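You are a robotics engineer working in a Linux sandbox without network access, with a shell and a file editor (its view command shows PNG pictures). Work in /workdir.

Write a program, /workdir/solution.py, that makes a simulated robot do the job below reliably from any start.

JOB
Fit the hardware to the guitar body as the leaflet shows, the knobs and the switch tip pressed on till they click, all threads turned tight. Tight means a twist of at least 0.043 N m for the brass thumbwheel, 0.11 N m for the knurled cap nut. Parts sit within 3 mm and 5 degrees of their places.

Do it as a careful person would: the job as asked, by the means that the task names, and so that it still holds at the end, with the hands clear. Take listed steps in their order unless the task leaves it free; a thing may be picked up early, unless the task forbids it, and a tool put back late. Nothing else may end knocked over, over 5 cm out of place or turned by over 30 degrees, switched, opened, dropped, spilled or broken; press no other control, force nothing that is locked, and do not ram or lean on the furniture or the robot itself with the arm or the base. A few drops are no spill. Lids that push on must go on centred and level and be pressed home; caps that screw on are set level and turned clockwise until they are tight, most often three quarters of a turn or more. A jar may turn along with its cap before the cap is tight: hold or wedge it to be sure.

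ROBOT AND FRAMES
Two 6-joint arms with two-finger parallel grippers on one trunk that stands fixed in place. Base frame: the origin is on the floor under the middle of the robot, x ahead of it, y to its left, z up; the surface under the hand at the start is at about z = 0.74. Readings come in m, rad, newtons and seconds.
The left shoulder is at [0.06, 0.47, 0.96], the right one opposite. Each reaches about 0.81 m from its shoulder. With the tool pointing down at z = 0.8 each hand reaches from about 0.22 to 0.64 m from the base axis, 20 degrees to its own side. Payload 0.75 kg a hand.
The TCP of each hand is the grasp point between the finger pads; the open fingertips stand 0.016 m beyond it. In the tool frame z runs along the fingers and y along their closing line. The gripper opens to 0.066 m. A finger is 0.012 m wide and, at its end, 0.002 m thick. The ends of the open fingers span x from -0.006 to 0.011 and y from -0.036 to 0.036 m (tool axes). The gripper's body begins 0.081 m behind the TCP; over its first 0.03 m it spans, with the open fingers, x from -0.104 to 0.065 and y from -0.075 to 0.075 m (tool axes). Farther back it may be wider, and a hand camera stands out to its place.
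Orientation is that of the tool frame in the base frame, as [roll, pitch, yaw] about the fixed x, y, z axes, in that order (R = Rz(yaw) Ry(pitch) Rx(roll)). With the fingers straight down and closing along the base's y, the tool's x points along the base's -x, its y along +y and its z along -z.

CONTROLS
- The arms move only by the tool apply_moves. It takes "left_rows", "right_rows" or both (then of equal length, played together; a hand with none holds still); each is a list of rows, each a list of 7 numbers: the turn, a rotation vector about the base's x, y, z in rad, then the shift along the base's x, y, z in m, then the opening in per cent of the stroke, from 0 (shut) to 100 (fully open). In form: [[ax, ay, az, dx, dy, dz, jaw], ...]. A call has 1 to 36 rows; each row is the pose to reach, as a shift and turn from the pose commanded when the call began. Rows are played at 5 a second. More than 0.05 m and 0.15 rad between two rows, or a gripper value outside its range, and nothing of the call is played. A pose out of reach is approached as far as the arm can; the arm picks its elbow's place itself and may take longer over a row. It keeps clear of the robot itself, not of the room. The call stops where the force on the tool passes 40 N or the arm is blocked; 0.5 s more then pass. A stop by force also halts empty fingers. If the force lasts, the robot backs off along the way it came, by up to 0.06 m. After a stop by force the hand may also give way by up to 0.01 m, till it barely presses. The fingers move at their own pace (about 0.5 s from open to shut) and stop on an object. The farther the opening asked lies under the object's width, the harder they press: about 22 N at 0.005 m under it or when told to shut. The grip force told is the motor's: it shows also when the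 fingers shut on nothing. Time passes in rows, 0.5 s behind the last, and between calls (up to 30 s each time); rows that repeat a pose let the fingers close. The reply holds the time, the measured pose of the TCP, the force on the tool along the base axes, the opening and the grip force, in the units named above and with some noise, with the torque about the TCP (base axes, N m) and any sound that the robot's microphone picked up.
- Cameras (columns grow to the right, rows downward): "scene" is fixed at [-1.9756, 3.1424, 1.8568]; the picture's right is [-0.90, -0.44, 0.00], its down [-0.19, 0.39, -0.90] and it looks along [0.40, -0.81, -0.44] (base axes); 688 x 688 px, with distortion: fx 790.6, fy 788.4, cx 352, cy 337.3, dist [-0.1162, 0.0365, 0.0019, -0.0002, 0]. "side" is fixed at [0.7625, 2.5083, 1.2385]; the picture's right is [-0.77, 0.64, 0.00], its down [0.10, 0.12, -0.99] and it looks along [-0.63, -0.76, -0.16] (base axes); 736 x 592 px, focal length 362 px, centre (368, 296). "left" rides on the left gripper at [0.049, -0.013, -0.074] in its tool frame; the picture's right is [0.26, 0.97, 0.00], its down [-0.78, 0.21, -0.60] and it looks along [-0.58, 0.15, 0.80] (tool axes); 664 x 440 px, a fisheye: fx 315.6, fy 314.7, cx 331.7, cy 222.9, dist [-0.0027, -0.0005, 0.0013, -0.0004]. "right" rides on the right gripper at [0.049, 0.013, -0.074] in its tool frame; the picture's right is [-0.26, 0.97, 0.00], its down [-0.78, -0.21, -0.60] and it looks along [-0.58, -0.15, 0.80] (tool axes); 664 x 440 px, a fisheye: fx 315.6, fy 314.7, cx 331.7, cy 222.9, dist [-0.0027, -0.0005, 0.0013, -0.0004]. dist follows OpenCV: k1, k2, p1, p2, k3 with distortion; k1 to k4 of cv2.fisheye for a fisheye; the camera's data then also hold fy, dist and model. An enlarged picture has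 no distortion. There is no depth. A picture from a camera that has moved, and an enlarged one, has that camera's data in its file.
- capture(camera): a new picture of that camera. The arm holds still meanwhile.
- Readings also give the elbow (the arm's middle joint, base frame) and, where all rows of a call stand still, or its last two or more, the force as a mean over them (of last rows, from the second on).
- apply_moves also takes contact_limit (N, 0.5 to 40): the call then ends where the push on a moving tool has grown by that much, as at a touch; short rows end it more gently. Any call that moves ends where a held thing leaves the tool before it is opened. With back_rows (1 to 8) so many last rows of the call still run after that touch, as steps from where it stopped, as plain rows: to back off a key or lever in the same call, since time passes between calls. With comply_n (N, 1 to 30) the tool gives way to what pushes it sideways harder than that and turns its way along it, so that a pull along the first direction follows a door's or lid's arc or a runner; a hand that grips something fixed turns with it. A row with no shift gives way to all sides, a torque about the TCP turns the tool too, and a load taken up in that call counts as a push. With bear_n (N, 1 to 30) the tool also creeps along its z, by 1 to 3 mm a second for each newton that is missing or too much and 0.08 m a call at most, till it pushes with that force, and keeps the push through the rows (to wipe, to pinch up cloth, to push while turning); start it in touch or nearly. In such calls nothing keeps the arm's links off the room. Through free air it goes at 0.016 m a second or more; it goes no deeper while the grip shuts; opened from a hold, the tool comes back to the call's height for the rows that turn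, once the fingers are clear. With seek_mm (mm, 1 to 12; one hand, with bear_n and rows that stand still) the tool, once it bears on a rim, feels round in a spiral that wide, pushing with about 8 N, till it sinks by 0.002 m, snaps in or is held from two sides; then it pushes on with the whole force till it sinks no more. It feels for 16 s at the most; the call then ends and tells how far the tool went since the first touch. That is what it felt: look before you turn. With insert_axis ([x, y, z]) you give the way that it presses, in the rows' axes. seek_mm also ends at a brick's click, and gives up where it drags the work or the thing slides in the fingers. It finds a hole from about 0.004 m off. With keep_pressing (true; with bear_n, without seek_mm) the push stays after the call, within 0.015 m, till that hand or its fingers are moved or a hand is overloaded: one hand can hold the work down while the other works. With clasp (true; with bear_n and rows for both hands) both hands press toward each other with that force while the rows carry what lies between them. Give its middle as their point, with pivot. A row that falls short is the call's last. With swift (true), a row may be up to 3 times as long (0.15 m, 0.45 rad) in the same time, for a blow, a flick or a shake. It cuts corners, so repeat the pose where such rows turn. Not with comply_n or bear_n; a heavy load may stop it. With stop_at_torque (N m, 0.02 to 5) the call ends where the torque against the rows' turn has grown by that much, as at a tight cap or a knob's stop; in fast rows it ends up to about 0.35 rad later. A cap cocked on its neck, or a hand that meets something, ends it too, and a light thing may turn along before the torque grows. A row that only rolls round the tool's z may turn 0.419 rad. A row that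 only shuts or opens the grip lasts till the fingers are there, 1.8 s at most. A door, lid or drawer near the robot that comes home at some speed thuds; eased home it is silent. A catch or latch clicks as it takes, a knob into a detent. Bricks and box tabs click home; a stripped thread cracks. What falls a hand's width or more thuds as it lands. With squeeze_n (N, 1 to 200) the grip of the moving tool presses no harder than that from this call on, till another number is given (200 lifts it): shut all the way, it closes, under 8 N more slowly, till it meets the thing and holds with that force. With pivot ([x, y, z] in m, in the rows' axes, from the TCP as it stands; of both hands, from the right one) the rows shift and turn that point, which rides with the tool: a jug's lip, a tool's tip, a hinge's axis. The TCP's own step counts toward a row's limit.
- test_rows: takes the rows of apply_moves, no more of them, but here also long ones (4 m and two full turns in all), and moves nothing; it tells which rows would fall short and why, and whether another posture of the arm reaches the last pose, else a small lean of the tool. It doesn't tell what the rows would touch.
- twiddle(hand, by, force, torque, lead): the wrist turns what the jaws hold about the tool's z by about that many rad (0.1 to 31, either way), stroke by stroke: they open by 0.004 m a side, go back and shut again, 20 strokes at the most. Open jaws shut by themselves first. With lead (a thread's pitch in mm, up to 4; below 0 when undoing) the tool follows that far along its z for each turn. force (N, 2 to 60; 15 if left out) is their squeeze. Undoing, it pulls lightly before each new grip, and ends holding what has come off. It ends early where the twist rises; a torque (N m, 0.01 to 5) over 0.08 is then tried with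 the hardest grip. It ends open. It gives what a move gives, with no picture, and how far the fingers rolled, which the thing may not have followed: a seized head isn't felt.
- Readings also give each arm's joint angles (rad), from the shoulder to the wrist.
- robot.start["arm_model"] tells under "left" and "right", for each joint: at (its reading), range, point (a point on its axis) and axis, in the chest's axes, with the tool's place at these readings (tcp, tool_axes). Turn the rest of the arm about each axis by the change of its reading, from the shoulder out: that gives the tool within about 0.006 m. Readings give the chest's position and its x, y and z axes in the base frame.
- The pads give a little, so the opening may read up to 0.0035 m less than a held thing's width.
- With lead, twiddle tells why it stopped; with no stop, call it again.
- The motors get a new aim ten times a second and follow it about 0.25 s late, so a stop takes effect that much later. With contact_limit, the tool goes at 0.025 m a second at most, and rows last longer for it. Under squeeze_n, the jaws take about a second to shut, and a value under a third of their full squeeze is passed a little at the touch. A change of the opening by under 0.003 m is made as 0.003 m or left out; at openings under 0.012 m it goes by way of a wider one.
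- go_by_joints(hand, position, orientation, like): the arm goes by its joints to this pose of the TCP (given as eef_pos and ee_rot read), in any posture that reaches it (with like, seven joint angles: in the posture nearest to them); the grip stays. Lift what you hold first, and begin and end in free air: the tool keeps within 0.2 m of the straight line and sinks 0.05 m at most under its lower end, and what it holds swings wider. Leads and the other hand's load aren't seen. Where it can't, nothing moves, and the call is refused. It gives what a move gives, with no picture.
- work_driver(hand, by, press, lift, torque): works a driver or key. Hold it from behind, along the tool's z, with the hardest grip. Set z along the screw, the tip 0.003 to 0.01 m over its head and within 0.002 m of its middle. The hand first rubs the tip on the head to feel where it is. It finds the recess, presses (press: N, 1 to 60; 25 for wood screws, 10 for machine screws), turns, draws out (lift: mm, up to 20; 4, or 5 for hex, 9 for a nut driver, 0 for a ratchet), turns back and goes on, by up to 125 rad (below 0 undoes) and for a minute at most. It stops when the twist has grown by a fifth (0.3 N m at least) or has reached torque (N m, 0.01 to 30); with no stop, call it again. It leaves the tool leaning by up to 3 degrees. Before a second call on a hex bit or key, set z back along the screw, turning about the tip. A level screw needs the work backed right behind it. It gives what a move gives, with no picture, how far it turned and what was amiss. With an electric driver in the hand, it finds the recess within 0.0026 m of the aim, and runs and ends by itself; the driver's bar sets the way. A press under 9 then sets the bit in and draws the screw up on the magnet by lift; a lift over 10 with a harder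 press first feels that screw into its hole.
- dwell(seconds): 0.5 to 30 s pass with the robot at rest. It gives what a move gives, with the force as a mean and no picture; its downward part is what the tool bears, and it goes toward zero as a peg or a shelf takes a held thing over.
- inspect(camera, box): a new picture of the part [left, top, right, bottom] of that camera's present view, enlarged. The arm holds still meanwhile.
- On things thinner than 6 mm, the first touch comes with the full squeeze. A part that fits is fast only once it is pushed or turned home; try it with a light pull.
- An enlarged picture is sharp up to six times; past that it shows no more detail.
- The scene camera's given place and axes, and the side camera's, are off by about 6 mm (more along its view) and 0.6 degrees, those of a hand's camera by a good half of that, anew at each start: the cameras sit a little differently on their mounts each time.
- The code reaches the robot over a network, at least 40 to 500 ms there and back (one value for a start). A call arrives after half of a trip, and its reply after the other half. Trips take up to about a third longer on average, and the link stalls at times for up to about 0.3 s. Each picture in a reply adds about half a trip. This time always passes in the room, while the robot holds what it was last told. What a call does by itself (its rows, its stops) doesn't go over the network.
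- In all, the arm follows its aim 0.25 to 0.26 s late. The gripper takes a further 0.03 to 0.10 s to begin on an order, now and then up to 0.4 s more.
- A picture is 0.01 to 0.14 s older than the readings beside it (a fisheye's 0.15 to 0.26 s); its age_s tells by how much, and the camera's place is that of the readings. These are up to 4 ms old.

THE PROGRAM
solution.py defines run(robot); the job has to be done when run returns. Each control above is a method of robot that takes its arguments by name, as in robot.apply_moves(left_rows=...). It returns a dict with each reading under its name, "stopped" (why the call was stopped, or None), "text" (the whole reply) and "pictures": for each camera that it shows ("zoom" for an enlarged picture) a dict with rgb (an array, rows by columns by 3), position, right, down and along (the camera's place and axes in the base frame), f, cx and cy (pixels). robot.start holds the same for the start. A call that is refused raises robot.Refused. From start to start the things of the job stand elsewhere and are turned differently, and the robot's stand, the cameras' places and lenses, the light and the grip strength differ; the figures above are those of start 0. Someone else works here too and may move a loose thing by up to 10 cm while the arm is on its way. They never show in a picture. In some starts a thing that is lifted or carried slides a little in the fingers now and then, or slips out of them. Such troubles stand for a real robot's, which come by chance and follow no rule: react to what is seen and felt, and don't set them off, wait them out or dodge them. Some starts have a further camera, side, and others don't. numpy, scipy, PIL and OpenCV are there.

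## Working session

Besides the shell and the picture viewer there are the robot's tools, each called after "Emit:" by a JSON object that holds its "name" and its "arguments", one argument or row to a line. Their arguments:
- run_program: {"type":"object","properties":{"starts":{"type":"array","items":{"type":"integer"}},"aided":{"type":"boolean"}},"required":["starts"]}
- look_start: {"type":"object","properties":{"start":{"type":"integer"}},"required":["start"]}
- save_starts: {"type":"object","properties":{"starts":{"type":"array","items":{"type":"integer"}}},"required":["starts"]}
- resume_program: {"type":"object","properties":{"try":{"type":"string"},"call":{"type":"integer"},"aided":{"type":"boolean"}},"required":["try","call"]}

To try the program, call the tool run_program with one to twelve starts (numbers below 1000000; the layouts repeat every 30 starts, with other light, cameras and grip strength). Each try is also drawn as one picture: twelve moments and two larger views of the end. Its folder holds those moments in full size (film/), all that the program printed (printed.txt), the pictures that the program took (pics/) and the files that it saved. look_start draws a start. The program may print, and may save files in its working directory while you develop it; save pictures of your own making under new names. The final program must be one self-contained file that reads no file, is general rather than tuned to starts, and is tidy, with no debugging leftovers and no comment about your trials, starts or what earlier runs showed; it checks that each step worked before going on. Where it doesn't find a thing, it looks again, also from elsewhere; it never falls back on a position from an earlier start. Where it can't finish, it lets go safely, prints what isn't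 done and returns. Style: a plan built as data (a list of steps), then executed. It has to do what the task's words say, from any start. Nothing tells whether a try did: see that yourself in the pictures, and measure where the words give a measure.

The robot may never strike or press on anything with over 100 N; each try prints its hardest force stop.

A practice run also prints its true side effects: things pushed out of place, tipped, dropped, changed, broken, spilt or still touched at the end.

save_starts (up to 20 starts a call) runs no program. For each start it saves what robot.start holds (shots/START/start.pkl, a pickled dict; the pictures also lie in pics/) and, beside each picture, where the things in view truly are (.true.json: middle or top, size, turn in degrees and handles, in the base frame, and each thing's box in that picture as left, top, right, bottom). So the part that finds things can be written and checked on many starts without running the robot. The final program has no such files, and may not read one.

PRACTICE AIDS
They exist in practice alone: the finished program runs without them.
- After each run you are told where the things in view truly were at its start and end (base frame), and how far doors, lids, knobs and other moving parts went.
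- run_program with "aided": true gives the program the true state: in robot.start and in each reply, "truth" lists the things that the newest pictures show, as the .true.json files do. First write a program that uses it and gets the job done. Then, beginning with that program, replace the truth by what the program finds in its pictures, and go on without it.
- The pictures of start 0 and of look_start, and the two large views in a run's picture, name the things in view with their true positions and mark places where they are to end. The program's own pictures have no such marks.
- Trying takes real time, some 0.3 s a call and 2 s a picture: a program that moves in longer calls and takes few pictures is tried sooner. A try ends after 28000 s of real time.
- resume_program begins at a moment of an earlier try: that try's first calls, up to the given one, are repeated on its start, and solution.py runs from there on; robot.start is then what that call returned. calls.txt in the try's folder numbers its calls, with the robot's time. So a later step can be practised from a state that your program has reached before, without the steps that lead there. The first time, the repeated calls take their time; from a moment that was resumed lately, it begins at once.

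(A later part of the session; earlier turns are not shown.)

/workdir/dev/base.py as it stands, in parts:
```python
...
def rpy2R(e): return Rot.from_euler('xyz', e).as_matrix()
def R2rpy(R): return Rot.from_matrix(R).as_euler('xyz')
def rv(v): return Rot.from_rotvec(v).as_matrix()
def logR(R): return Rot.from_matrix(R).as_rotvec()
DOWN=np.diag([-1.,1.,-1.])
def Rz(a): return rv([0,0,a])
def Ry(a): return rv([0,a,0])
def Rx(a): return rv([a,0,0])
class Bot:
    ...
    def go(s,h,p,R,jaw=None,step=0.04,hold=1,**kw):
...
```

View /tmp/right0.png

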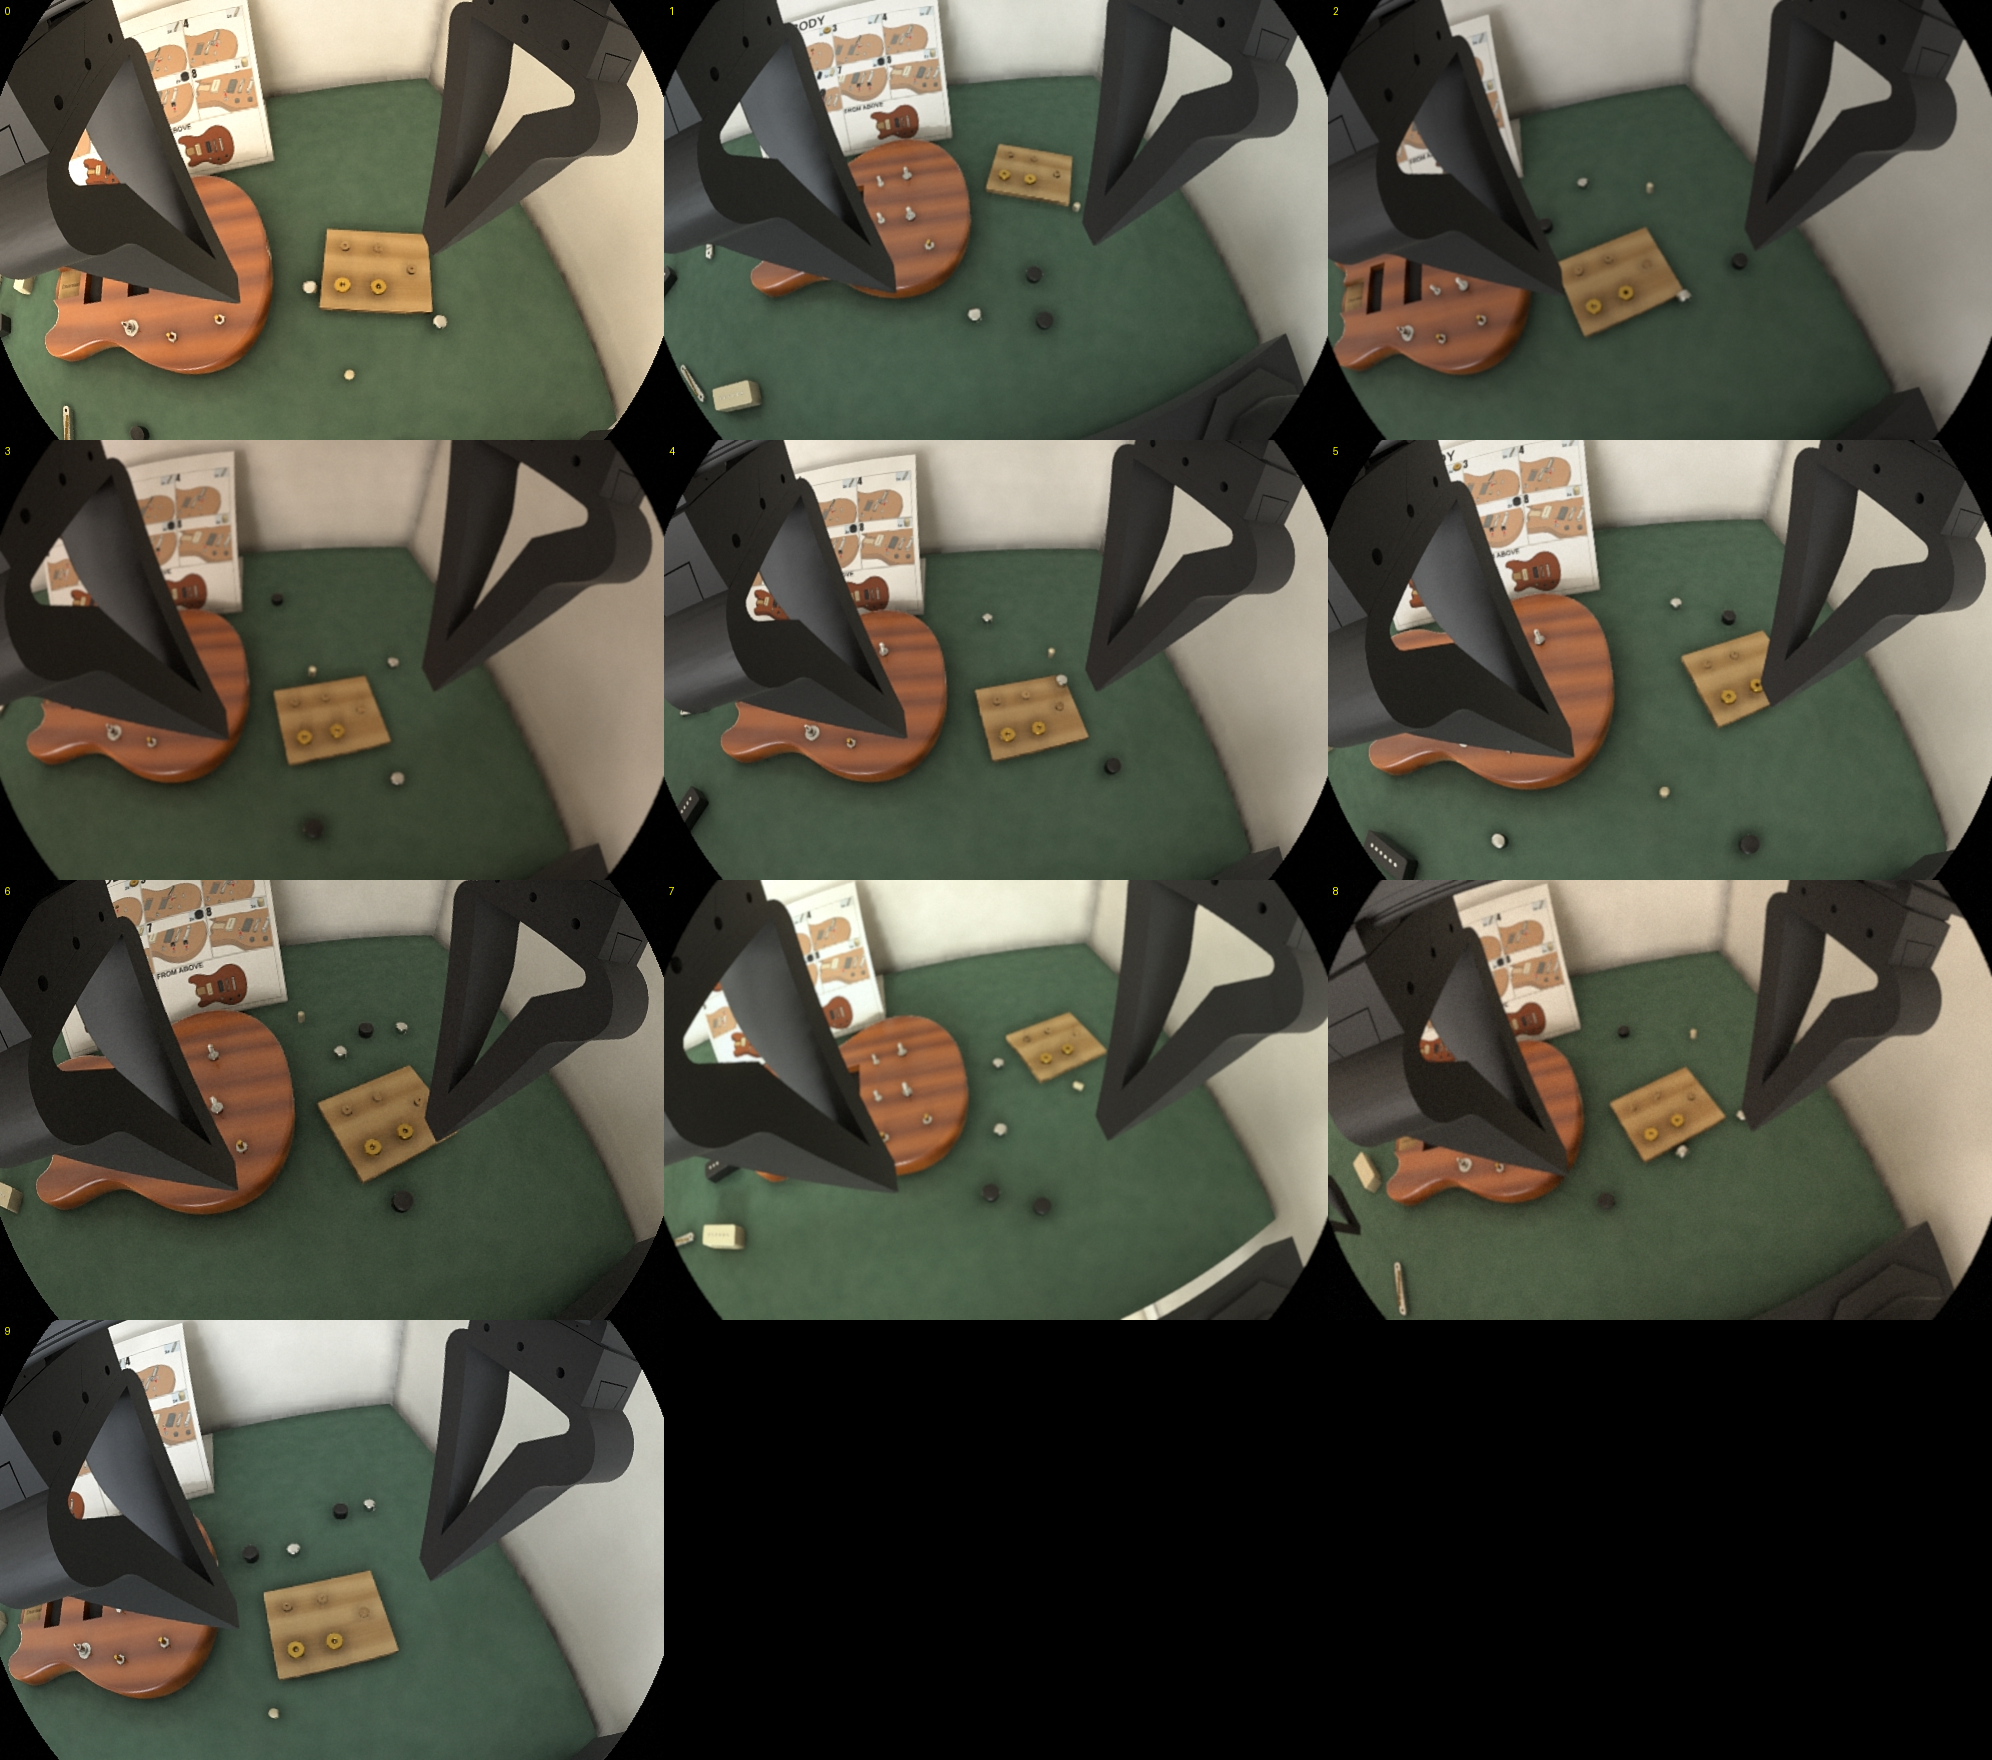

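View /tmp/left2.png

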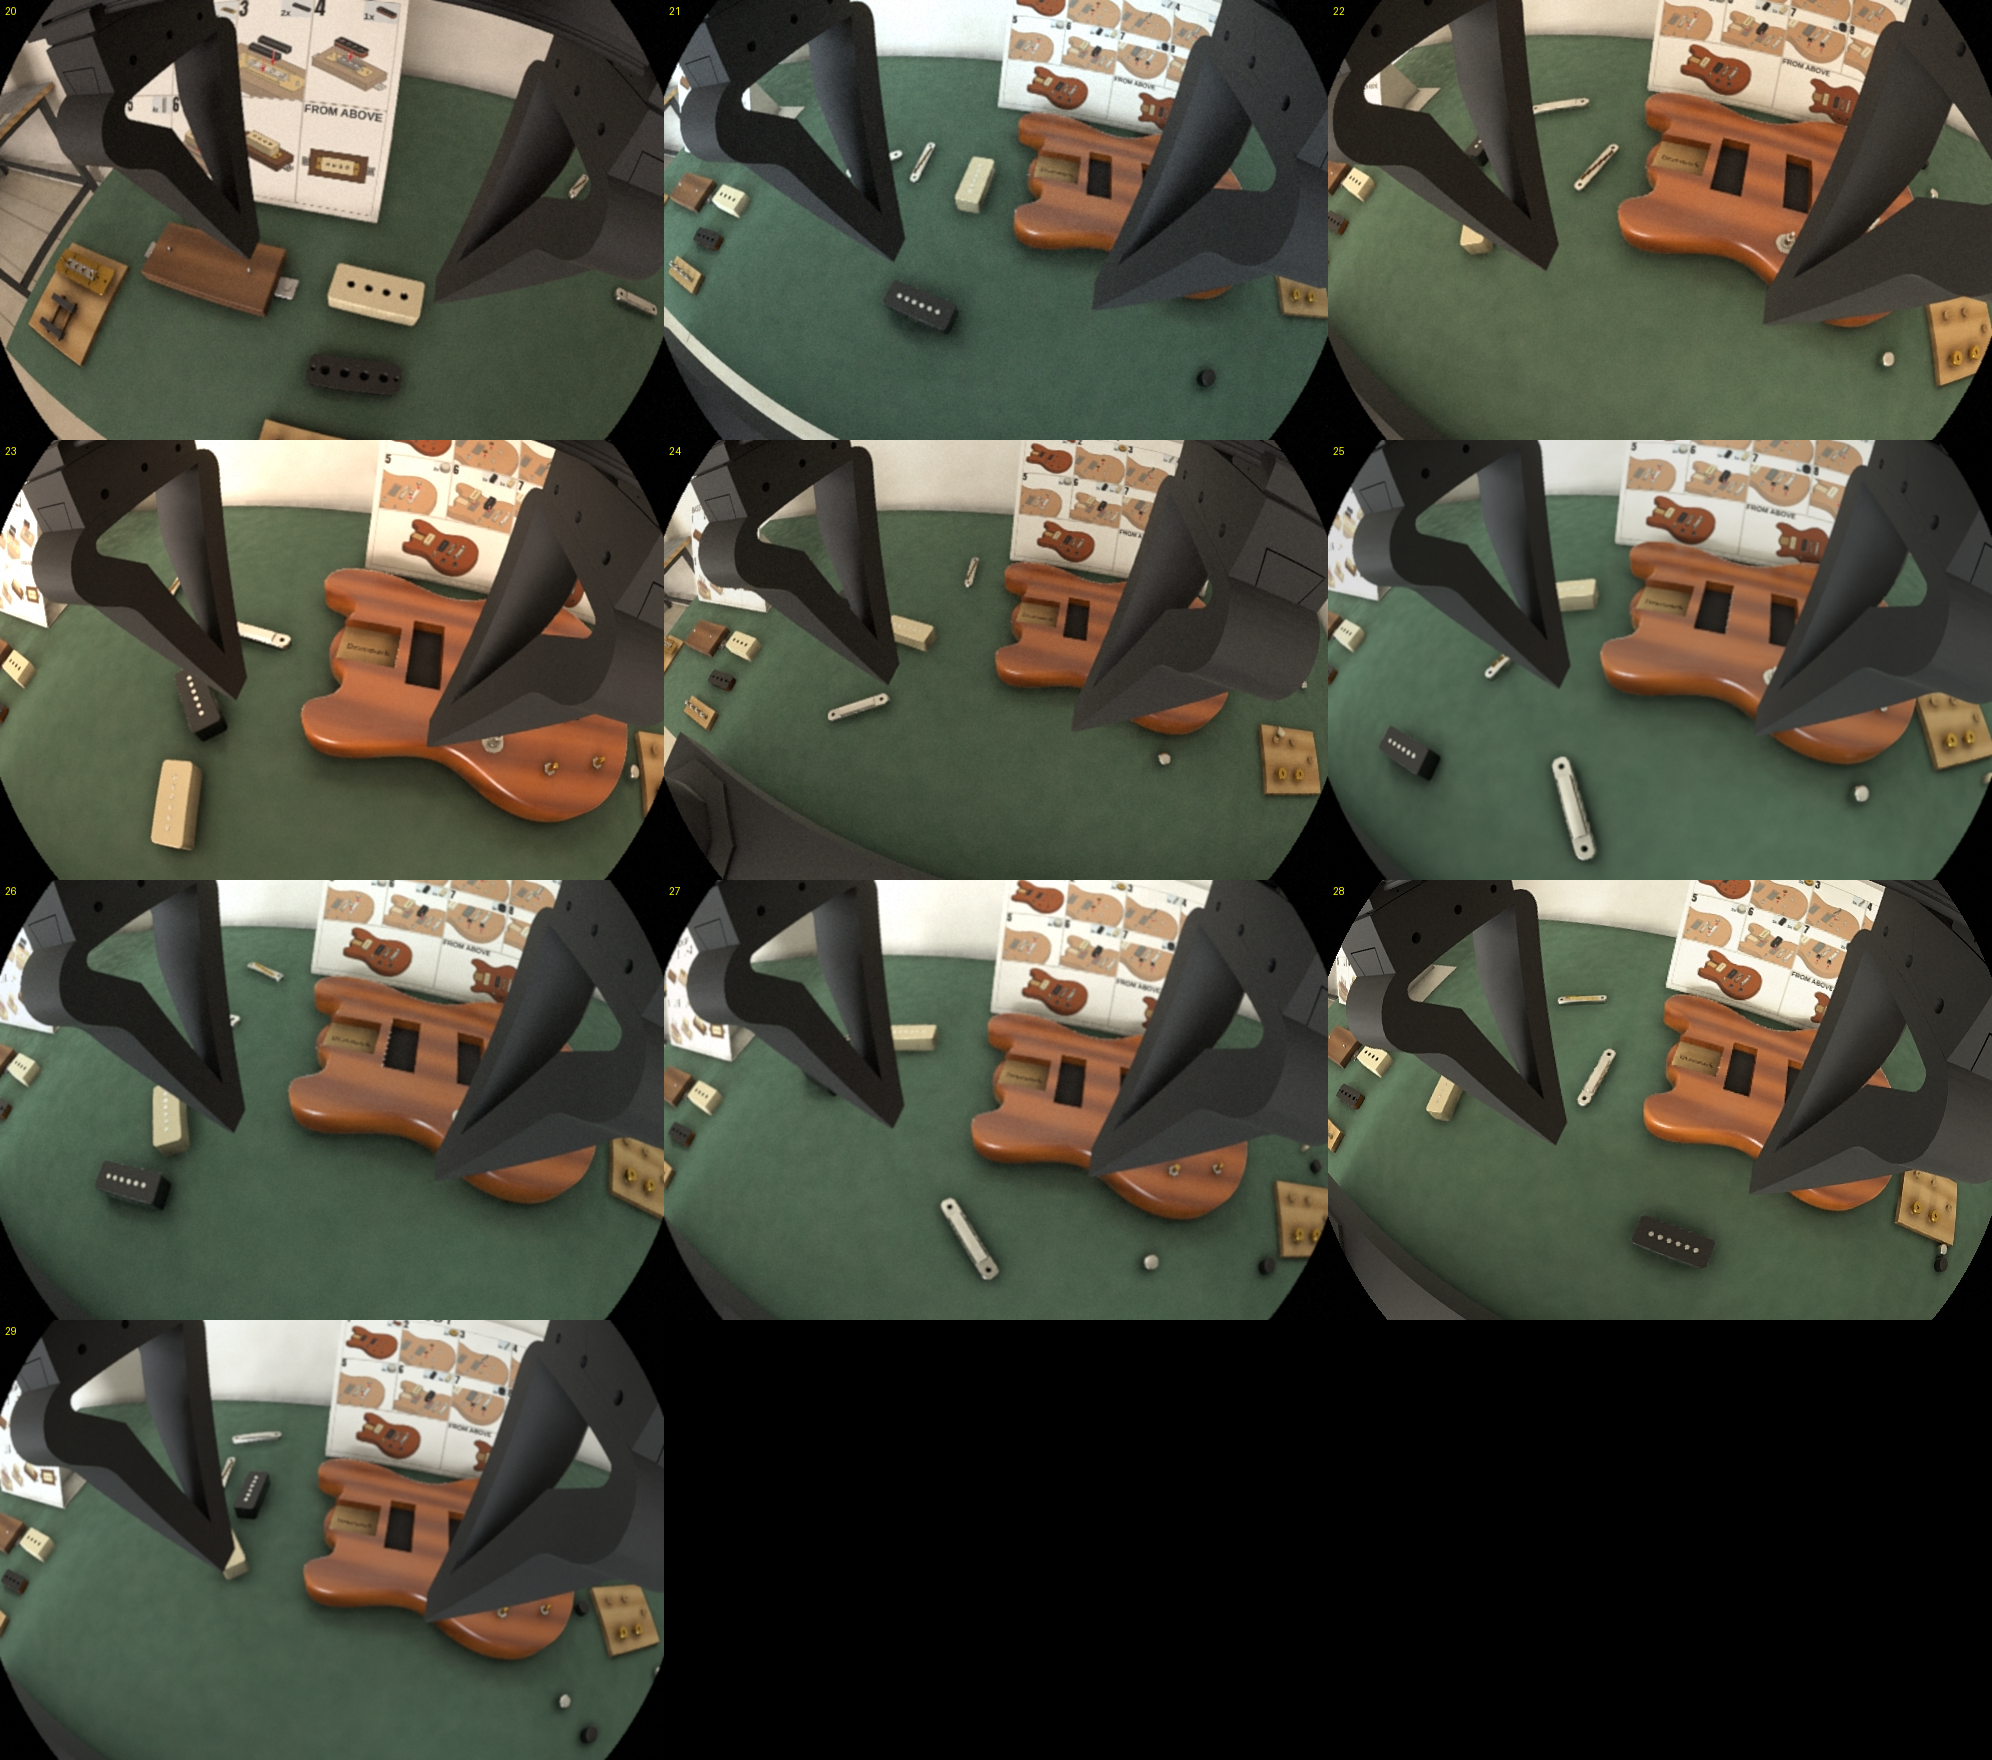

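```bash
cd /workdir; cat >> dev/base.py <<'E'
class Kin:
    def __init__(s,m,chest):
        idx=[0,1,3,4,5,6]
        s.at=np.array(m['at'])[idx]; s.ax=np.array(m['axis'])[idx]; s.ax/=np.linalg.norm(s.ax,axis=1)[:,None]
        s.pt=np.array(m['point'])[idx]+chest; s.rng=np.array(m['range'])[idx]
        s.tcp=np.array(m['tcp'])+chest; 
        s.R0=Rot.from_matrix(np.array(m['tool_axes']).T).as_matrix()
    def fk(s,q,jac=False):
        R=np.eye(3); t=np.zeros(3); A=[];P=[]
        for i in range(6):
            A.append(R@s.ax[i]); P.append(R@s.pt[i]+t)
            Ri=rv(s.ax[i]*(q[i]-s.at[i])); t=t+R@(s.pt[i]-Ri@s.pt[i]); R=R@Ri
        p=R@s.tcp+t; R=R@s.R0
        if not jac: return p,R
        J=np.array([np.r_[np.cross(a,p-c),a] for a,c in zip(A,P)]).T
        return p,R,J
    def ik(s,p,R,q):
        q=np.array(q,float)
        for i in range(60):
            a,A,J=s.fk(q,True)
            e=np.r_[p-a,logR(R@A.T)]
            if np.abs(e).max()<1e-6: break
            d=np.linalg.solve(J.T@J+1e-5*np.eye(6),J.T@e)
            d*=min(1,0.3/np.abs(d).max())
            q=np.clip(q+d,s.rng[:,0],s.rng[:,1])
        return q,np.abs(e).max()
def leanR(h,p,th,psi=0):
    sh=np.array([0.06,0.47 if h=='left' else -0.47])
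    az=np.arctan2(p[1]-sh[1],p[0]-sh[0])
    return Rz(az+psi)@Ry(-th)@DOWN
def save(name,o): pickle.dump(o,open(name,'wb'))
E
python3 - <<'E'
exec(open('/workdir/dev/base.py').read())
d=pickle.load(open('/workdir/shots/0/start.pkl','rb'))
for h in('left','right'):
    k=Kin(d['arm_model'][h],np.array(d['chest position']))
    print(k.fk(k.at)[0],R2rpy(k.fk(k.at)[1]),d[h+'_eef_pos'],d[h+'_ee_rot'])
    P=k.pt; print(np.linalg.norm(P[2]-P[1]),np.linalg.norm(P[4]-P[2]),np.linalg.norm(k.tcp-P[4]))
    print(k.fk(np.zeros(6)))
for s in range(30):
    d=pickle.load(open(f'/workdir/shots/{s}/start.pkl','rb'))
    p=d['pictures']['right'];R=rpy2R(d['right_ee_rot'])
    print(s,np.round(R.T@(p['position']-d['right_eef_pos']),4),np.round(R.T@p['along'],3),np.round(R.T@p['right'],3),p['f'],p['cx'],p['cy'],p['rgb'].shape,p.get('model'),p.get('dist'), d['pictures']['left']['f'])
E
```

```text
[0.3511 0.0305 0.9906] [ 3.12198729 -0.01322189  3.1344715 ] [0.3511, 0.0306, 0.9909] [3.122, -0.014, 3.135]
0.3058449607235666 0.29996763158714307 0.19975632655813422
(array([0.11943016, 0.46988874, 1.75950559]), array([[ 9.99999324e-01,  8.38331810e-04, -8.06140789e-04],
       [-8.38338812e-04,  9.99999649e-01, -8.34740382e-06],
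       [ 8.06133508e-04,  9.02321728e-06,  9.99999675e-01]]))
[ 0.4021 -0.3181  1.0509] [-3.13380547 -0.01795772 -3.14006238] [0.402, -0.318, 1.051] [-3.135, -0.017, -3.14]
0.30590241908164123 0.29994284455542525 0.19973807849281017
(array([ 0.11951398, -0.47005248,  1.75952724]), array([[ 9.99999500e-01, -6.54487969e-04, -7.55481360e-04],
       [ 6.54526157e-04,  9.99999785e-01,  5.03019451e-05],
       [ 7.55448275e-04, -5.07964023e-05,  9.99999713e-01]]))
0 [ 0.0479  0.0136 -0.0751] [-0.578 -0.153  0.802] [-0.255  0.967  0.   ] 315.6 331.7 222.9 (440, 664, 3) fisheye [-0.0027 -0.0005  0.0013 -0.0004] 315.6
1 [ 0.0478  0.0133 -0.0747] [-0.575 -0.153  0.803] [-0.256  0.967  0.001] 315.6 331.7 222.9 (440, 664, 3) fisheye [-0.0027 -0.0005  0.0013 -0.0004] 315.6
2 [ 0.0477  0.0134 -0.075 ] [-0.576 -0.154  0.803] [-0.256  0.967  0.001] 315.6 331.7 222.9 (440, 664, 3) fisheye [-0.0027 -0.0005  0.0013 -0.0004] 315.6
3 [ 0.049   0.0121 -0.0745] [-0.578 -0.152  0.802] [-0.256  0.967 -0.001] 315.6 331.7 222.9 (440, 664, 3) fisheye [-0.0027 -0.0005  0.0013 -0.0004] 315.6
4 [ 0.0488  0.0136 -0.0749] [-0.576 -0.152  0.803] [-0.256  0.967 -0.   ] 315.6 331.7 222.9 (440, 664, 3) fisheye [-0.0027 -0.0005  0.0013 -0.0004] 315.6
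5 [ 0.0492  0.012  -0.0748] [-0.576 -0.154  0.803] [-0.256  0.967  0.001] 315.6 331.7 222.9 (440, 664, 3) fisheye [-0.0027 -0.0005  0.0013 -0.0004] 315.6
6 [ 0.0478  0.0132 -0.0745] [-0.576 -0.153  0.803] [-0.256  0.967  0.001] 315.6 331.7 222.9 (440, 664, 3) fisheye [-0.0027 -0.0005  0.0013 -0.0004] 315.6
7 [ 0.0492  0.0123 -0.0751] [-0.576 -0.152  0.803] [-0.256  0.967 -0.   ] 315.6 331.7 222.9 (440, 664, 3) fisheye [-0.0027 -0.0005  0.0013 -0.0004] 315.6
8 [ 0.0491  0.0136 -0.075 ] [-0.576 -0.152  0.803] [-0.256  0.967 -0.001] 315.6 331.7 222.9 (440, 664, 3) fisheye [-0.0027 -0.0005  0.0013 -0.0004] 315.6
9 [ 0.0492  0.0131 -0.0745] [-0.577 -0.154  0.802] [-0.257  0.966  0.   ] 315.6 331.7 222.9 (440, 664, 3) fisheye [-0.0027 -0.0005  0.0013 -0.0004] 315.6
10 [ 0.048   0.0134 -0.0745] [-0.576 -0.155  0.803] [-0.257  0.967  0.002] 315.6 331.7 222.9 (440, 664, 3) fisheye [-0.0027 -0.0005  0.0013 -0.0004] 315.6
11 [ 0.0482  0.0132 -0.0748] [-0.577 -0.153  0.802] [-0.256  0.967  0.   ] 315.6 331.7 222.9 (440, 664, 3) fisheye [-0.0027 -0.0005  0.0013 -0.0004] 315.6
12 [ 0.0489  0.0132 -0.0744] [-0.575 -0.153  0.804] [-0.255  0.967  0.001] 315.6 331.7 222.9 (440, 664, 3) fisheye [-0.0027 -0.0005  0.0013 -0.0004] 315.6
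13 [ 0.048   0.0127 -0.0746] [-0.576 -0.154  0.803] [-0.257  0.966  0.001] 315.6 331.7 222.9 (440, 664, 3) fisheye [-0.0027 -0.0005  0.0013 -0.0004] 315.6
14 [ 0.0484  0.0122 -0.075 ] [-0.577 -0.154  0.802] [-0.256  0.967  0.001] 315.6 331.7 222.9 (440, 664, 3) fisheye [-0.0027 -0.0005  0.0013 -0.0004] 315.6
15 [ 0.0479  0.0131 -0.0747] [-0.576 -0.151  0.803] [-0.254  0.967 -0.001] 315.6 331.7 222.9 (440, 664, 3) fisheye [-0.0027 -0.0005  0.0013 -0.0004] 315.6
16 [ 0.049   0.0128 -0.0745] [-0.576 -0.152  0.803] [-0.255  0.967  0.001] 315.6 331.7 222.9 (440, 664, 3) fisheye [-0.0027 -0.0005  0.0013 -0.0004] 315.6
17 [ 0.0491  0.013  -0.0747] [-0.576 -0.153  0.803] [-0.256  0.967  0.001] 315.6 331.7 222.9 (440, 664, 3) fisheye [-0.0027 -0.0005  0.0013 -0.0004] 315.6
18 [ 0.0493  0.0132 -0.0749] [-0.577 -0.154  0.802] [-0.257  0.966  0.001] 315.6 331.7 222.9 (440, 664, 3) fisheye [-0.0027 -0.0005  0.0013 -0.0004] 315.6
19 [ 0.0493  0.0128 -0.0748] [-0.576 -0.151  0.803] [-0.256  0.967 -0.001] 315.6 331.7 222.9 (440, 664, 3) fisheye [-0.0027 -0.0005  0.0013 -0.0004] 315.6
20 [ 0.0483  0.0135 -0.0746] [-0.577 -0.152  0.803] [-0.254  0.967  0.001] 315.6 331.7 222.9 (440, 664, 3) fisheye [-0.0027 -0.0005  0.0013 -0.0004] 315.6
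21 [ 0.0485  0.0136 -0.075 ] [-0.578 -0.154  0.801] [-0.256  0.967  0.   ] 315.6 331.7 222.9 (440, 664, 3) fisheye [-0.0027 -0.0005  0.0013 -0.0004] 315.6
22 [ 0.0485  0.0138 -0.075 ] [-0.578 -0.153  0.802] [-0.256  0.967  0.   ] 315.6 331.7 222.9 (440, 664, 3) fisheye [-0.0027 -0.0005  0.0013 -0.0004] 315.6
23 [ 0.0489  0.0135 -0.0746] [-0.577 -0.153  0.803] [-0.258  0.966 -0.001] 315.6 331.7 222.9 (440, 664, 3) fisheye [-0.0027 -0.0005  0.0013 -0.0004] 315.6
24 [ 0.0492  0.0131 -0.0749] [-0.576 -0.152  0.803] [-0.255  0.967  0.   ] 315.6 331.7 222.9 (440, 664, 3) fisheye [-0.0027 -0.0005  0.0013 -0.0004] 315.6
25 [ 0.0479  0.0127 -0.0748] [-0.576 -0.155  0.802] [-0.259  0.966  0.   ] 315.6 331.7 222.9 (440, 664, 3) fisheye [-0.0027 -0.0005  0.0013 -0.0004] 315.6
26 [ 0.0497  0.013  -0.0748] [-0.577 -0.153  0.802] [-0.255  0.967  0.001] 315.6 331.7 222.9 (440, 664, 3) fisheye [-0.0027 -0.0005  0.0013 -0.0004] 315.6
27 [ 0.0478  0.0129 -0.0748] [-0.576 -0.153  0.803] [-0.255  0.967  0.001] 315.6 331.7 222.9 (440, 664, 3) fisheye [-0.0027 -0.0005  0.0013 -0.0004] 315.6
28 [ 0.0477  0.0133 -0.0748] [-0.578 -0.154  0.801] [-0.257  0.966 -0.   ] 315.6 331.7 222.9 (440, 664, 3) fisheye [-0.0027 -0.0005  0.0013 -0.0004] 315.6
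29 [ 0.0485  0.0122 -0.0749] [-0.578 -0.153  0.801] [-0.255  0.967  0.   ] 315.6 331.7 222.9 (440, 664, 3) fisheye [-0.0027 -0.0005  0.0013 -0.0004] 315.6
```

```bash
cd /workdir; cat > dev/e1.py <<'E'
def run(robot):
    b=Bot(robot); L=[]
    def cap(h,box=None):
        r=robot.capture(camera=h) if box is None else robot.inspect(camera=h,box=box)
        L.append(r); return r
    # look at the other gripper
    b.go('right',[0.45,-0.1,0.95],DOWN)
    b.go('left',[0.42,0.16,1.0],Rx(-1.0)@Rz(-1.57)@DOWN)
    cap('left')
    b.go('left',[0.35,0.3,1.0],DOWN)
    for p,th,psi in [([0.46,-0.13,0.90],0.0,0),([0.52,-0.15,0.87],0.25,0),([0.56,-0.14,0.86],0.5,0),([0.50,-0.06,0.87],0.5,0),([0.56,-0.06,0.87],0.7,0),([0.47,-0.14,0.85],0.1,-0.8),([0.52,-0.16,0.86],0.2,0.8),([0.54,0.02,0.90],0.8,0)]:
        b.go('right',p,leanR('right',p,th,psi))
        cap('right'); cap('right',[170,0,470,300])
    save('log.pkl',L)
    # push test
    p=[0.56,-0.30,0.86]
    b.go('right',p,DOWN,jaw=0)
    b.go('right',[0.58,-0.295,0.79],DOWN)
    cap('right')
    for i in range(6):
        b.go('right',[0.58,-0.28+0.012*i,0.79],DOWN,step=0.005)
    cap('right')
    b.go('right',[0.58,-0.295,0.79],DOWN)
    b.go('right',[0.56,-0.295,0.9],DOWN)
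    cap('right')
E
cat dev/base.py dev/e1.py > solution.py
```

```text
(no output)
```

Emit:
{"name": "run_program", "arguments": {
  "starts": [0]
}}

```text
start 0: the program ran to its end; ended at 52 s after 41 calls; force stops 0; side effects: none; picture: runs/006_start0/film.png
truly, at the start (base frame, m): cream pickup middle [0.628, 0.224, 0.753], turned -101.0 degrees; black pickup middle [0.517, 0.315, 0.753], turned -168.0 degrees; bridge middle [0.338, 0.093, 0.747], turned -95.0 degrees; stop tailpiece middle [0.641, 0.348, 0.747], turned -99.0 degrees; brass thumbwheel middle [0.493, -0.351, 0.759], turned 71.0 degrees; brass thumbwheel middle [0.478, -0.393, 0.759], turned 71.0 degrees; knurled cap nut middle [0.504, -0.31, 0.747], turned 20.0 degrees; knurled cap nut middle [0.413, -0.457, 0.747], turned 167.0 degrees; control knob middle [0.345, -0.047, 0.748], turned -85.0 degrees; control knob middle [0.268, -0.365, 0.748], turned 123.0 degrees; switch tip middle [0.383, -0.33, 0.748], turned -128.0 degrees; peg board middle [0.507, -0.403, 0.75], turned -109.0 degrees; guitar body middle [0.568, -0.064, 0.773], turned -90.0 degrees
truly, at the end (base frame, m): cream pickup middle [0.628, 0.224, 0.753], turned -101.0 degrees; black pickup middle [0.517, 0.315, 0.753], turned -168.0 degrees; bridge middle [0.338, 0.093, 0.747], turned -95.0 degrees; stop tailpiece middle [0.641, 0.348, 0.747], turned -99.0 degrees; brass thumbwheel middle [0.493, -0.351, 0.759], turned 71.0 degrees; brass thumbwheel middle [0.478, -0.393, 0.759], turned 71.0 degrees; knurled cap nut middle [0.504, -0.31, 0.747], turned 20.0 degrees; knurled cap nut middle [0.413, -0.457, 0.747], turned 167.0 degrees; control knob middle [0.345, -0.047, 0.748],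 turned -85.0 degrees; control knob middle [0.268, -0.365, 0.748], turned 123.0 degrees; switch tip middle [0.383, -0.33, 0.748], turned -128.0 degrees; peg board middle [0.507, -0.403, 0.75], turned -109.0 degrees; guitar body middle [0.572, -0.054, 0.773], turned -88.0 degrees; leaflet middle [0.846, -0.091, 0.873], turned -91.0 degrees; pickup cover middle [0.4, 0.65, 0.752], turned -93.0 degrees; wound coil middle [0.31, 0.655, 0.747], turned -86.0 degrees
go right [ 0.45 -0.1   0.95] err [-1.  -2.  -3.5] [-0.38 -0.    0.03] None [1.3, 0.4, 0.1] [] t 2.5
go left [0.42 0.16 1.  ] err [-3.4  1.1  3.2] [-0.15  1.86 -1.09] None [-3.8, 1.2, -0.1] [] t 6.0
go left [0.35 0.3  1.  ] err [-1.   1.8  6.3] [-0.72 -0.11 -0.21] None [-2.2, 1.4, -1.3] [] t 10.1
go right [ 0.46 -0.13  0.9 ] err [ -3.8  -2.3 -11.9] [-0.56  1.25 -0.17] None [2.5, 0.7, -0.2] [] t 12.3
go right [ 0.52 -0.15  0.87] err [ -2.1  -3.5 -13.3] [-0.56  1.35  0.06] None [4.0, 3.2, -0.8] [] t 14.7
go right [ 0.56 -0.14  0.86] err [-2.8 -0.8 -5.6] [0.01 0.76 0.42] None [1.3, 2.0, 0.0] [] t 17.0
go right [ 0.5  -0.06  0.87] err [ -2.1  -6.8 -14. ] [-0.74  1.43  0.14] None [-2.1, -1.7, -1.5] [] t 19.5
go right [ 0.56 -0.06  0.87] err [-5.  -5.1 -7. ] [-0.5   1.    0.13] None [-4.1, -3.7, 1.2] [] t 21.9
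go right [ 0.47 -0.14  0.85] err [ -7.   -4.3 -14.1] [-1.41  1.03  0.53] None [-0.2, -0.2, -1.8] [] t 25.5
go right [ 0.52 -0.16  0.86] err [-5.  -1.9 -3.3] [0.33 1.51 0.06] None [-5.0, -1.4, 1.1] [] t 29.6
go right [0.54 0.02 0.9 ] err [-3.6 -3.4 -7.7] [-0.3   1.    0.74] None [-3.6, -4.5, 0.4] [] t 33.0
go right [ 0.56 -0.3   0.86] err [-4.1 -3.4 -1.1] [0.02 0.17 0.32] None [-4.7, -2.6, -0.7] [] t 36.7
go right [ 0.58  -0.295  0.79 ] err [-7.6 -3.2 -3.6] [-0.09  0.4   0.21] None [-5.9, -1.8, 1.1] [] t 38.1
go right [ 0.58 -0.28  0.79] err [-5.8 -4.4 -3.1] [-0.02  0.29 -0.02] None [-6.6, -2.8, 1.1] [] t 40.2
go right [ 0.58  -0.268  0.79 ] err [-5.7 -3.5 -3.7] [-0.02  0.29 -0.02] None [-5.6, -2.1, 1.7] [] t 41.9
go right [ 0.58  -0.256  0.79 ] err [ -4.5 -15.5  -3.4] [-0.66  0.92 -0.66] None [-11.3, -6.6, 3.4] [] t 43.5
go right [ 0.58  -0.244  0.79 ] err [  0.3 -25.1  -3.2] [-1.    0.82 -1.52] None [-10.4, -9.9, 4.1] [] t 45.1
go right [ 0.58  -0.232  0.79 ] err [  4.2 -34.3  -2.4] [-1.28  0.6  -2.2 ] None [-10.3, -11.3, 6.5] [] t 46.7
go right [ 0.58 -0.22  0.79] err [  9.5 -39.9  -1.9] [-1.52  0.21 -2.78] None [-10.2, -12.4, 5.4] [] t 48.3
go right [ 0.58  -0.295  0.79 ] err [ -5.3  -4.1 -14. ] [-0.37  1.09 -0.32] None [7.2, 2.2, -2.2] [] t 50.1
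go right [ 0.56  -0.295  0.9  ] err [ -3.3  -3.2 -16.1] [-0.49  1.6   0.1 ] None [0.6, -0.6, -2.1] [] t 51.7
```

```bash
cd /workdir; ls -la --time-style=full-iso runs/006_start0 runs/006_start0/pics | head -70; cat > mont.py <<'E'
import sys
from PIL import Image, ImageDraw
def mont(fs,out='/tmp/a.png',cols=3,rot=True,sc=1.0):
    ims=[Image.open(f).convert('RGB') for f in fs]
    if rot: ims=[m.rotate(180) for m in ims]
    if sc!=1: ims=[m.resize((int(m.width*sc),int(m.height*sc)),Image.LANCZOS) for m in ims]
    w=max(m.width for m in ims); rows=[ims[i:i+cols] for i in range(0,len(ims),cols)]
    W=Image.new('RGB',(w*cols,sum(max(m.height for m in r) for r in rows)))
    y=0;k=0
    for r in rows:
        for i,m in enumerate(r):
            ImageDraw.Draw(m).text((4,4),'/'.join(fs[k].split('/')[-3:]),fill='yellow'); k+=1
            W.paste(m,(w*i,y))
        y+=max(m.height for m in r)
    W.save(out)
if __name__=='__main__':
    mont(sys.argv[3:],cols=int(sys.argv[1]),sc=float(sys.argv[2]))
E
python3 mont.py 3 0.8 runs/006_start0/pics/004_left.png $(ls runs/006_start0/pics/*zoom.png)
```

```text
runs/006_start0:
total 19036
drwxr-xr-x 4 agent agent     4096 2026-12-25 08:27:22.549370137 +0000 .
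drwxr-xr-x 6 agent agent     4096 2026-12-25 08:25:06.033364415 +0000 ..
-rw-r--r-- 1 agent agent      810 1970-01-01 00:00:00.000000000 +0000 calls.txt
drwxr-xr-x 2 agent agent     4096 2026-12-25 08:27:22.525370136 +0000 film
-rw-r--r-- 1 agent agent   979859 1970-01-01 00:00:00.000000000 +0000 film.png
-rw-r--r-- 1 agent agent 18478703 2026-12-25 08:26:17.881367427 +0000 log.pkl
drwxr-xr-x 2 agent agent     4096 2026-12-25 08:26:57.616798666 +0000 pics
-rw-r--r-- 1 agent agent     2194 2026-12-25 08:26:54.797368974 +0000 printed.txt
-rw-r--r-- 1 agent agent     3814 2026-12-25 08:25:06.044398892 +0000 solution.py

runs/006_start0/pics:
total 11460
drwxr-xr-x 2 agent agent   4096 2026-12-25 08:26:57.616798666 +0000 .
drwxr-xr-x 4 agent agent   4096 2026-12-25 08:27:22.549370137 +0000 ..
-rw-r--r-- 1 agent agent    275 1970-01-01 00:00:00.000000000 +0000 000_left.json
-rw-r--r-- 1 agent agent 419600 1970-01-01 00:00:00.000000000 +0000 000_left.png
-rw-r--r-- 1 agent agent    277 1970-01-01 00:00:00.000000000 +0000 000_right.json
-rw-r--r-- 1 agent agent 394300 1970-01-01 00:00:00.000000000 +0000 000_right.png
-rw-r--r-- 1 agent agent    278 1970-01-01 00:00:00.000000000 +0000 000_scene.json
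-rw-r--r-- 1 agent agent 694226 1970-01-01 00:00:00.000000000 +0000 000_scene.png
-rw-r--r-- 1 agent agent    196 1970-01-01 00:00:00.000000000 +0000 000_side.json
-rw-r--r-- 1 agent agent 673935 1970-01-01 00:00:00.000000000 +0000 000_side.png
-rw-r--r-- 1 agent agent    272 1970-01-01 00:00:00.000000000 +0000 004_left.json
-rw-r--r-- 1 agent agent 435658 1970-01-01 00:00:00.000000000 +0000 004_left.png
-rw-r--r-- 1 agent agent    275 1970-01-01 00:00:00.000000000 +0000 008_right.json
-rw-r--r-- 1 agent agent 411881 1970-01-01 00:00:00.000000000 +0000 008_right.png
-rw-r--r-- 1 agent agent    198 1970-01-01 00:00:00.000000000 +0000 009_zoom.json
-rw-r--r-- 1 agent agent 556620 1970-01-01 00:00:00.000000000 +0000 009_zoom.png
-rw-r--r-- 1 agent agent    276 1970-01-01 00:00:00.000000000 +0000 011_right.json
-rw-r--r-- 1 agent agent 405306 1970-01-01 00:00:00.000000000 +0000 011_right.png
-rw-r--r-- 1 agent agent    197 1970-01-01 00:00:00.000000000 +0000 012_zoom.json
-rw-r--r-- 1 agent agent 559859 1970-01-01 00:00:00.000000000 +0000 012_zoom.png
-rw-r--r-- 1 agent agent    274 1970-01-01 00:00:00.000000000 +0000 014_right.json
-rw-r--r-- 1 agent agent 411509 1970-01-01 00:00:00.000000000 +0000 014_right.png
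-rw-r--r-- 1 agent agent    198 1970-01-01 00:00:00.000000000 +0000 015_zoom.json
-rw-r--r-- 1 agent agent 573899 1970-01-01 00:00:00.000000000 +0000 015_zoom.png
-rw-r--r-- 1 agent agent    276 1970-01-01 00:00:00.000000000 +0000 018_right.json
-rw-r--r-- 1 agent agent 407046 1970-01-01 00:00:00.000000000 +0000 018_right.png
-rw-r--r-- 1 agent agent    198 1970-01-01 00:00:00.000000000 +0000 019_zoom.json
-rw-r--r-- 1 agent agent 583972 1970-01-01 00:00:00.000000000 +0000 019_zoom.png
-rw-r--r-- 1 agent agent    278 1970-01-01 00:00:00.000000000 +0000 021_right.json
-rw-r--r-- 1 agent agent 409462 1970-01-01 00:00:00.000000000 +0000 021_right.png
-rw-r--r-- 1 agent agent    199 1970-01-01 00:00:00.000000000 +0000 022_zoom.json
-rw-r--r-- 1 agent agent 582637 1970-01-01 00:00:00.000000000 +0000 022_zoom.png
-rw-r--r-- 1 agent agent    277 1970-01-01 00:00:00.000000000 +0000 025_right.json
-rw-r--r-- 1 agent agent 400134 1970-01-01 00:00:00.000000000 +0000 025_right.png
-rw-r--r-- 1 agent agent    199 1970-01-01 00:00:00.000000000 +0000 026_zoom.json
-rw-r--r-- 1 agent agent 546425 1970-01-01 00:00:00.000000000 +0000 026_zoom.png
-rw-r--r-- 1 agent agent    276 1970-01-01 00:00:00.000000000 +0000 028_right.json
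-rw-r--r-- 1 agent agent 409777 1970-01-01 00:00:00.000000000 +0000 028_right.png
-rw-r--r-- 1 agent agent    197 1970-01-01 00:00:00.000000000 +0000 029_zoom.json
-rw-r--r-- 1 agent agent 562534 1970-01-01 00:00:00.000000000 +0000 029_zoom.png
-rw-r--r-- 1 agent agent    277 1970-01-01 00:00:00.000000000 +0000 032_right.json
-rw-r--r-- 1 agent agent 403997 1970-01-01 00:00:00.000000000 +0000 032_right.png
-rw-r--r-- 1 agent agent    199 1970-01-01 00:00:00.000000000 +0000 033_zoom.json
-rw-r--r-- 1 agent agent 582378 1970-01-01 00:00:00.000000000 +0000 033_zoom.png
-rw-r--r-- 1 agent agent    275 1970-01-01 00:00:00.000000000 +0000 037_right.json
-rw-r--r-- 1 agent agent 379120 1970-01-01 00:00:00.000000000 +0000 037_right.png
-rw-r--r-- 1 agent agent    277 1970-01-01 00:00:00.000000000 +0000 045_right.json
-rw-r--r-- 1 agent agent 379656 1970-01-01 00:00:00.000000000 +0000 045_right.png
-rw-r--r-- 1 agent agent    279 1970-01-01 00:00:00.000000000 +0000 049_right.json
-rw-r--r-- 1 agent agent 393867 1970-01-01 00:00:00.000000000 +0000 049_right.png
```

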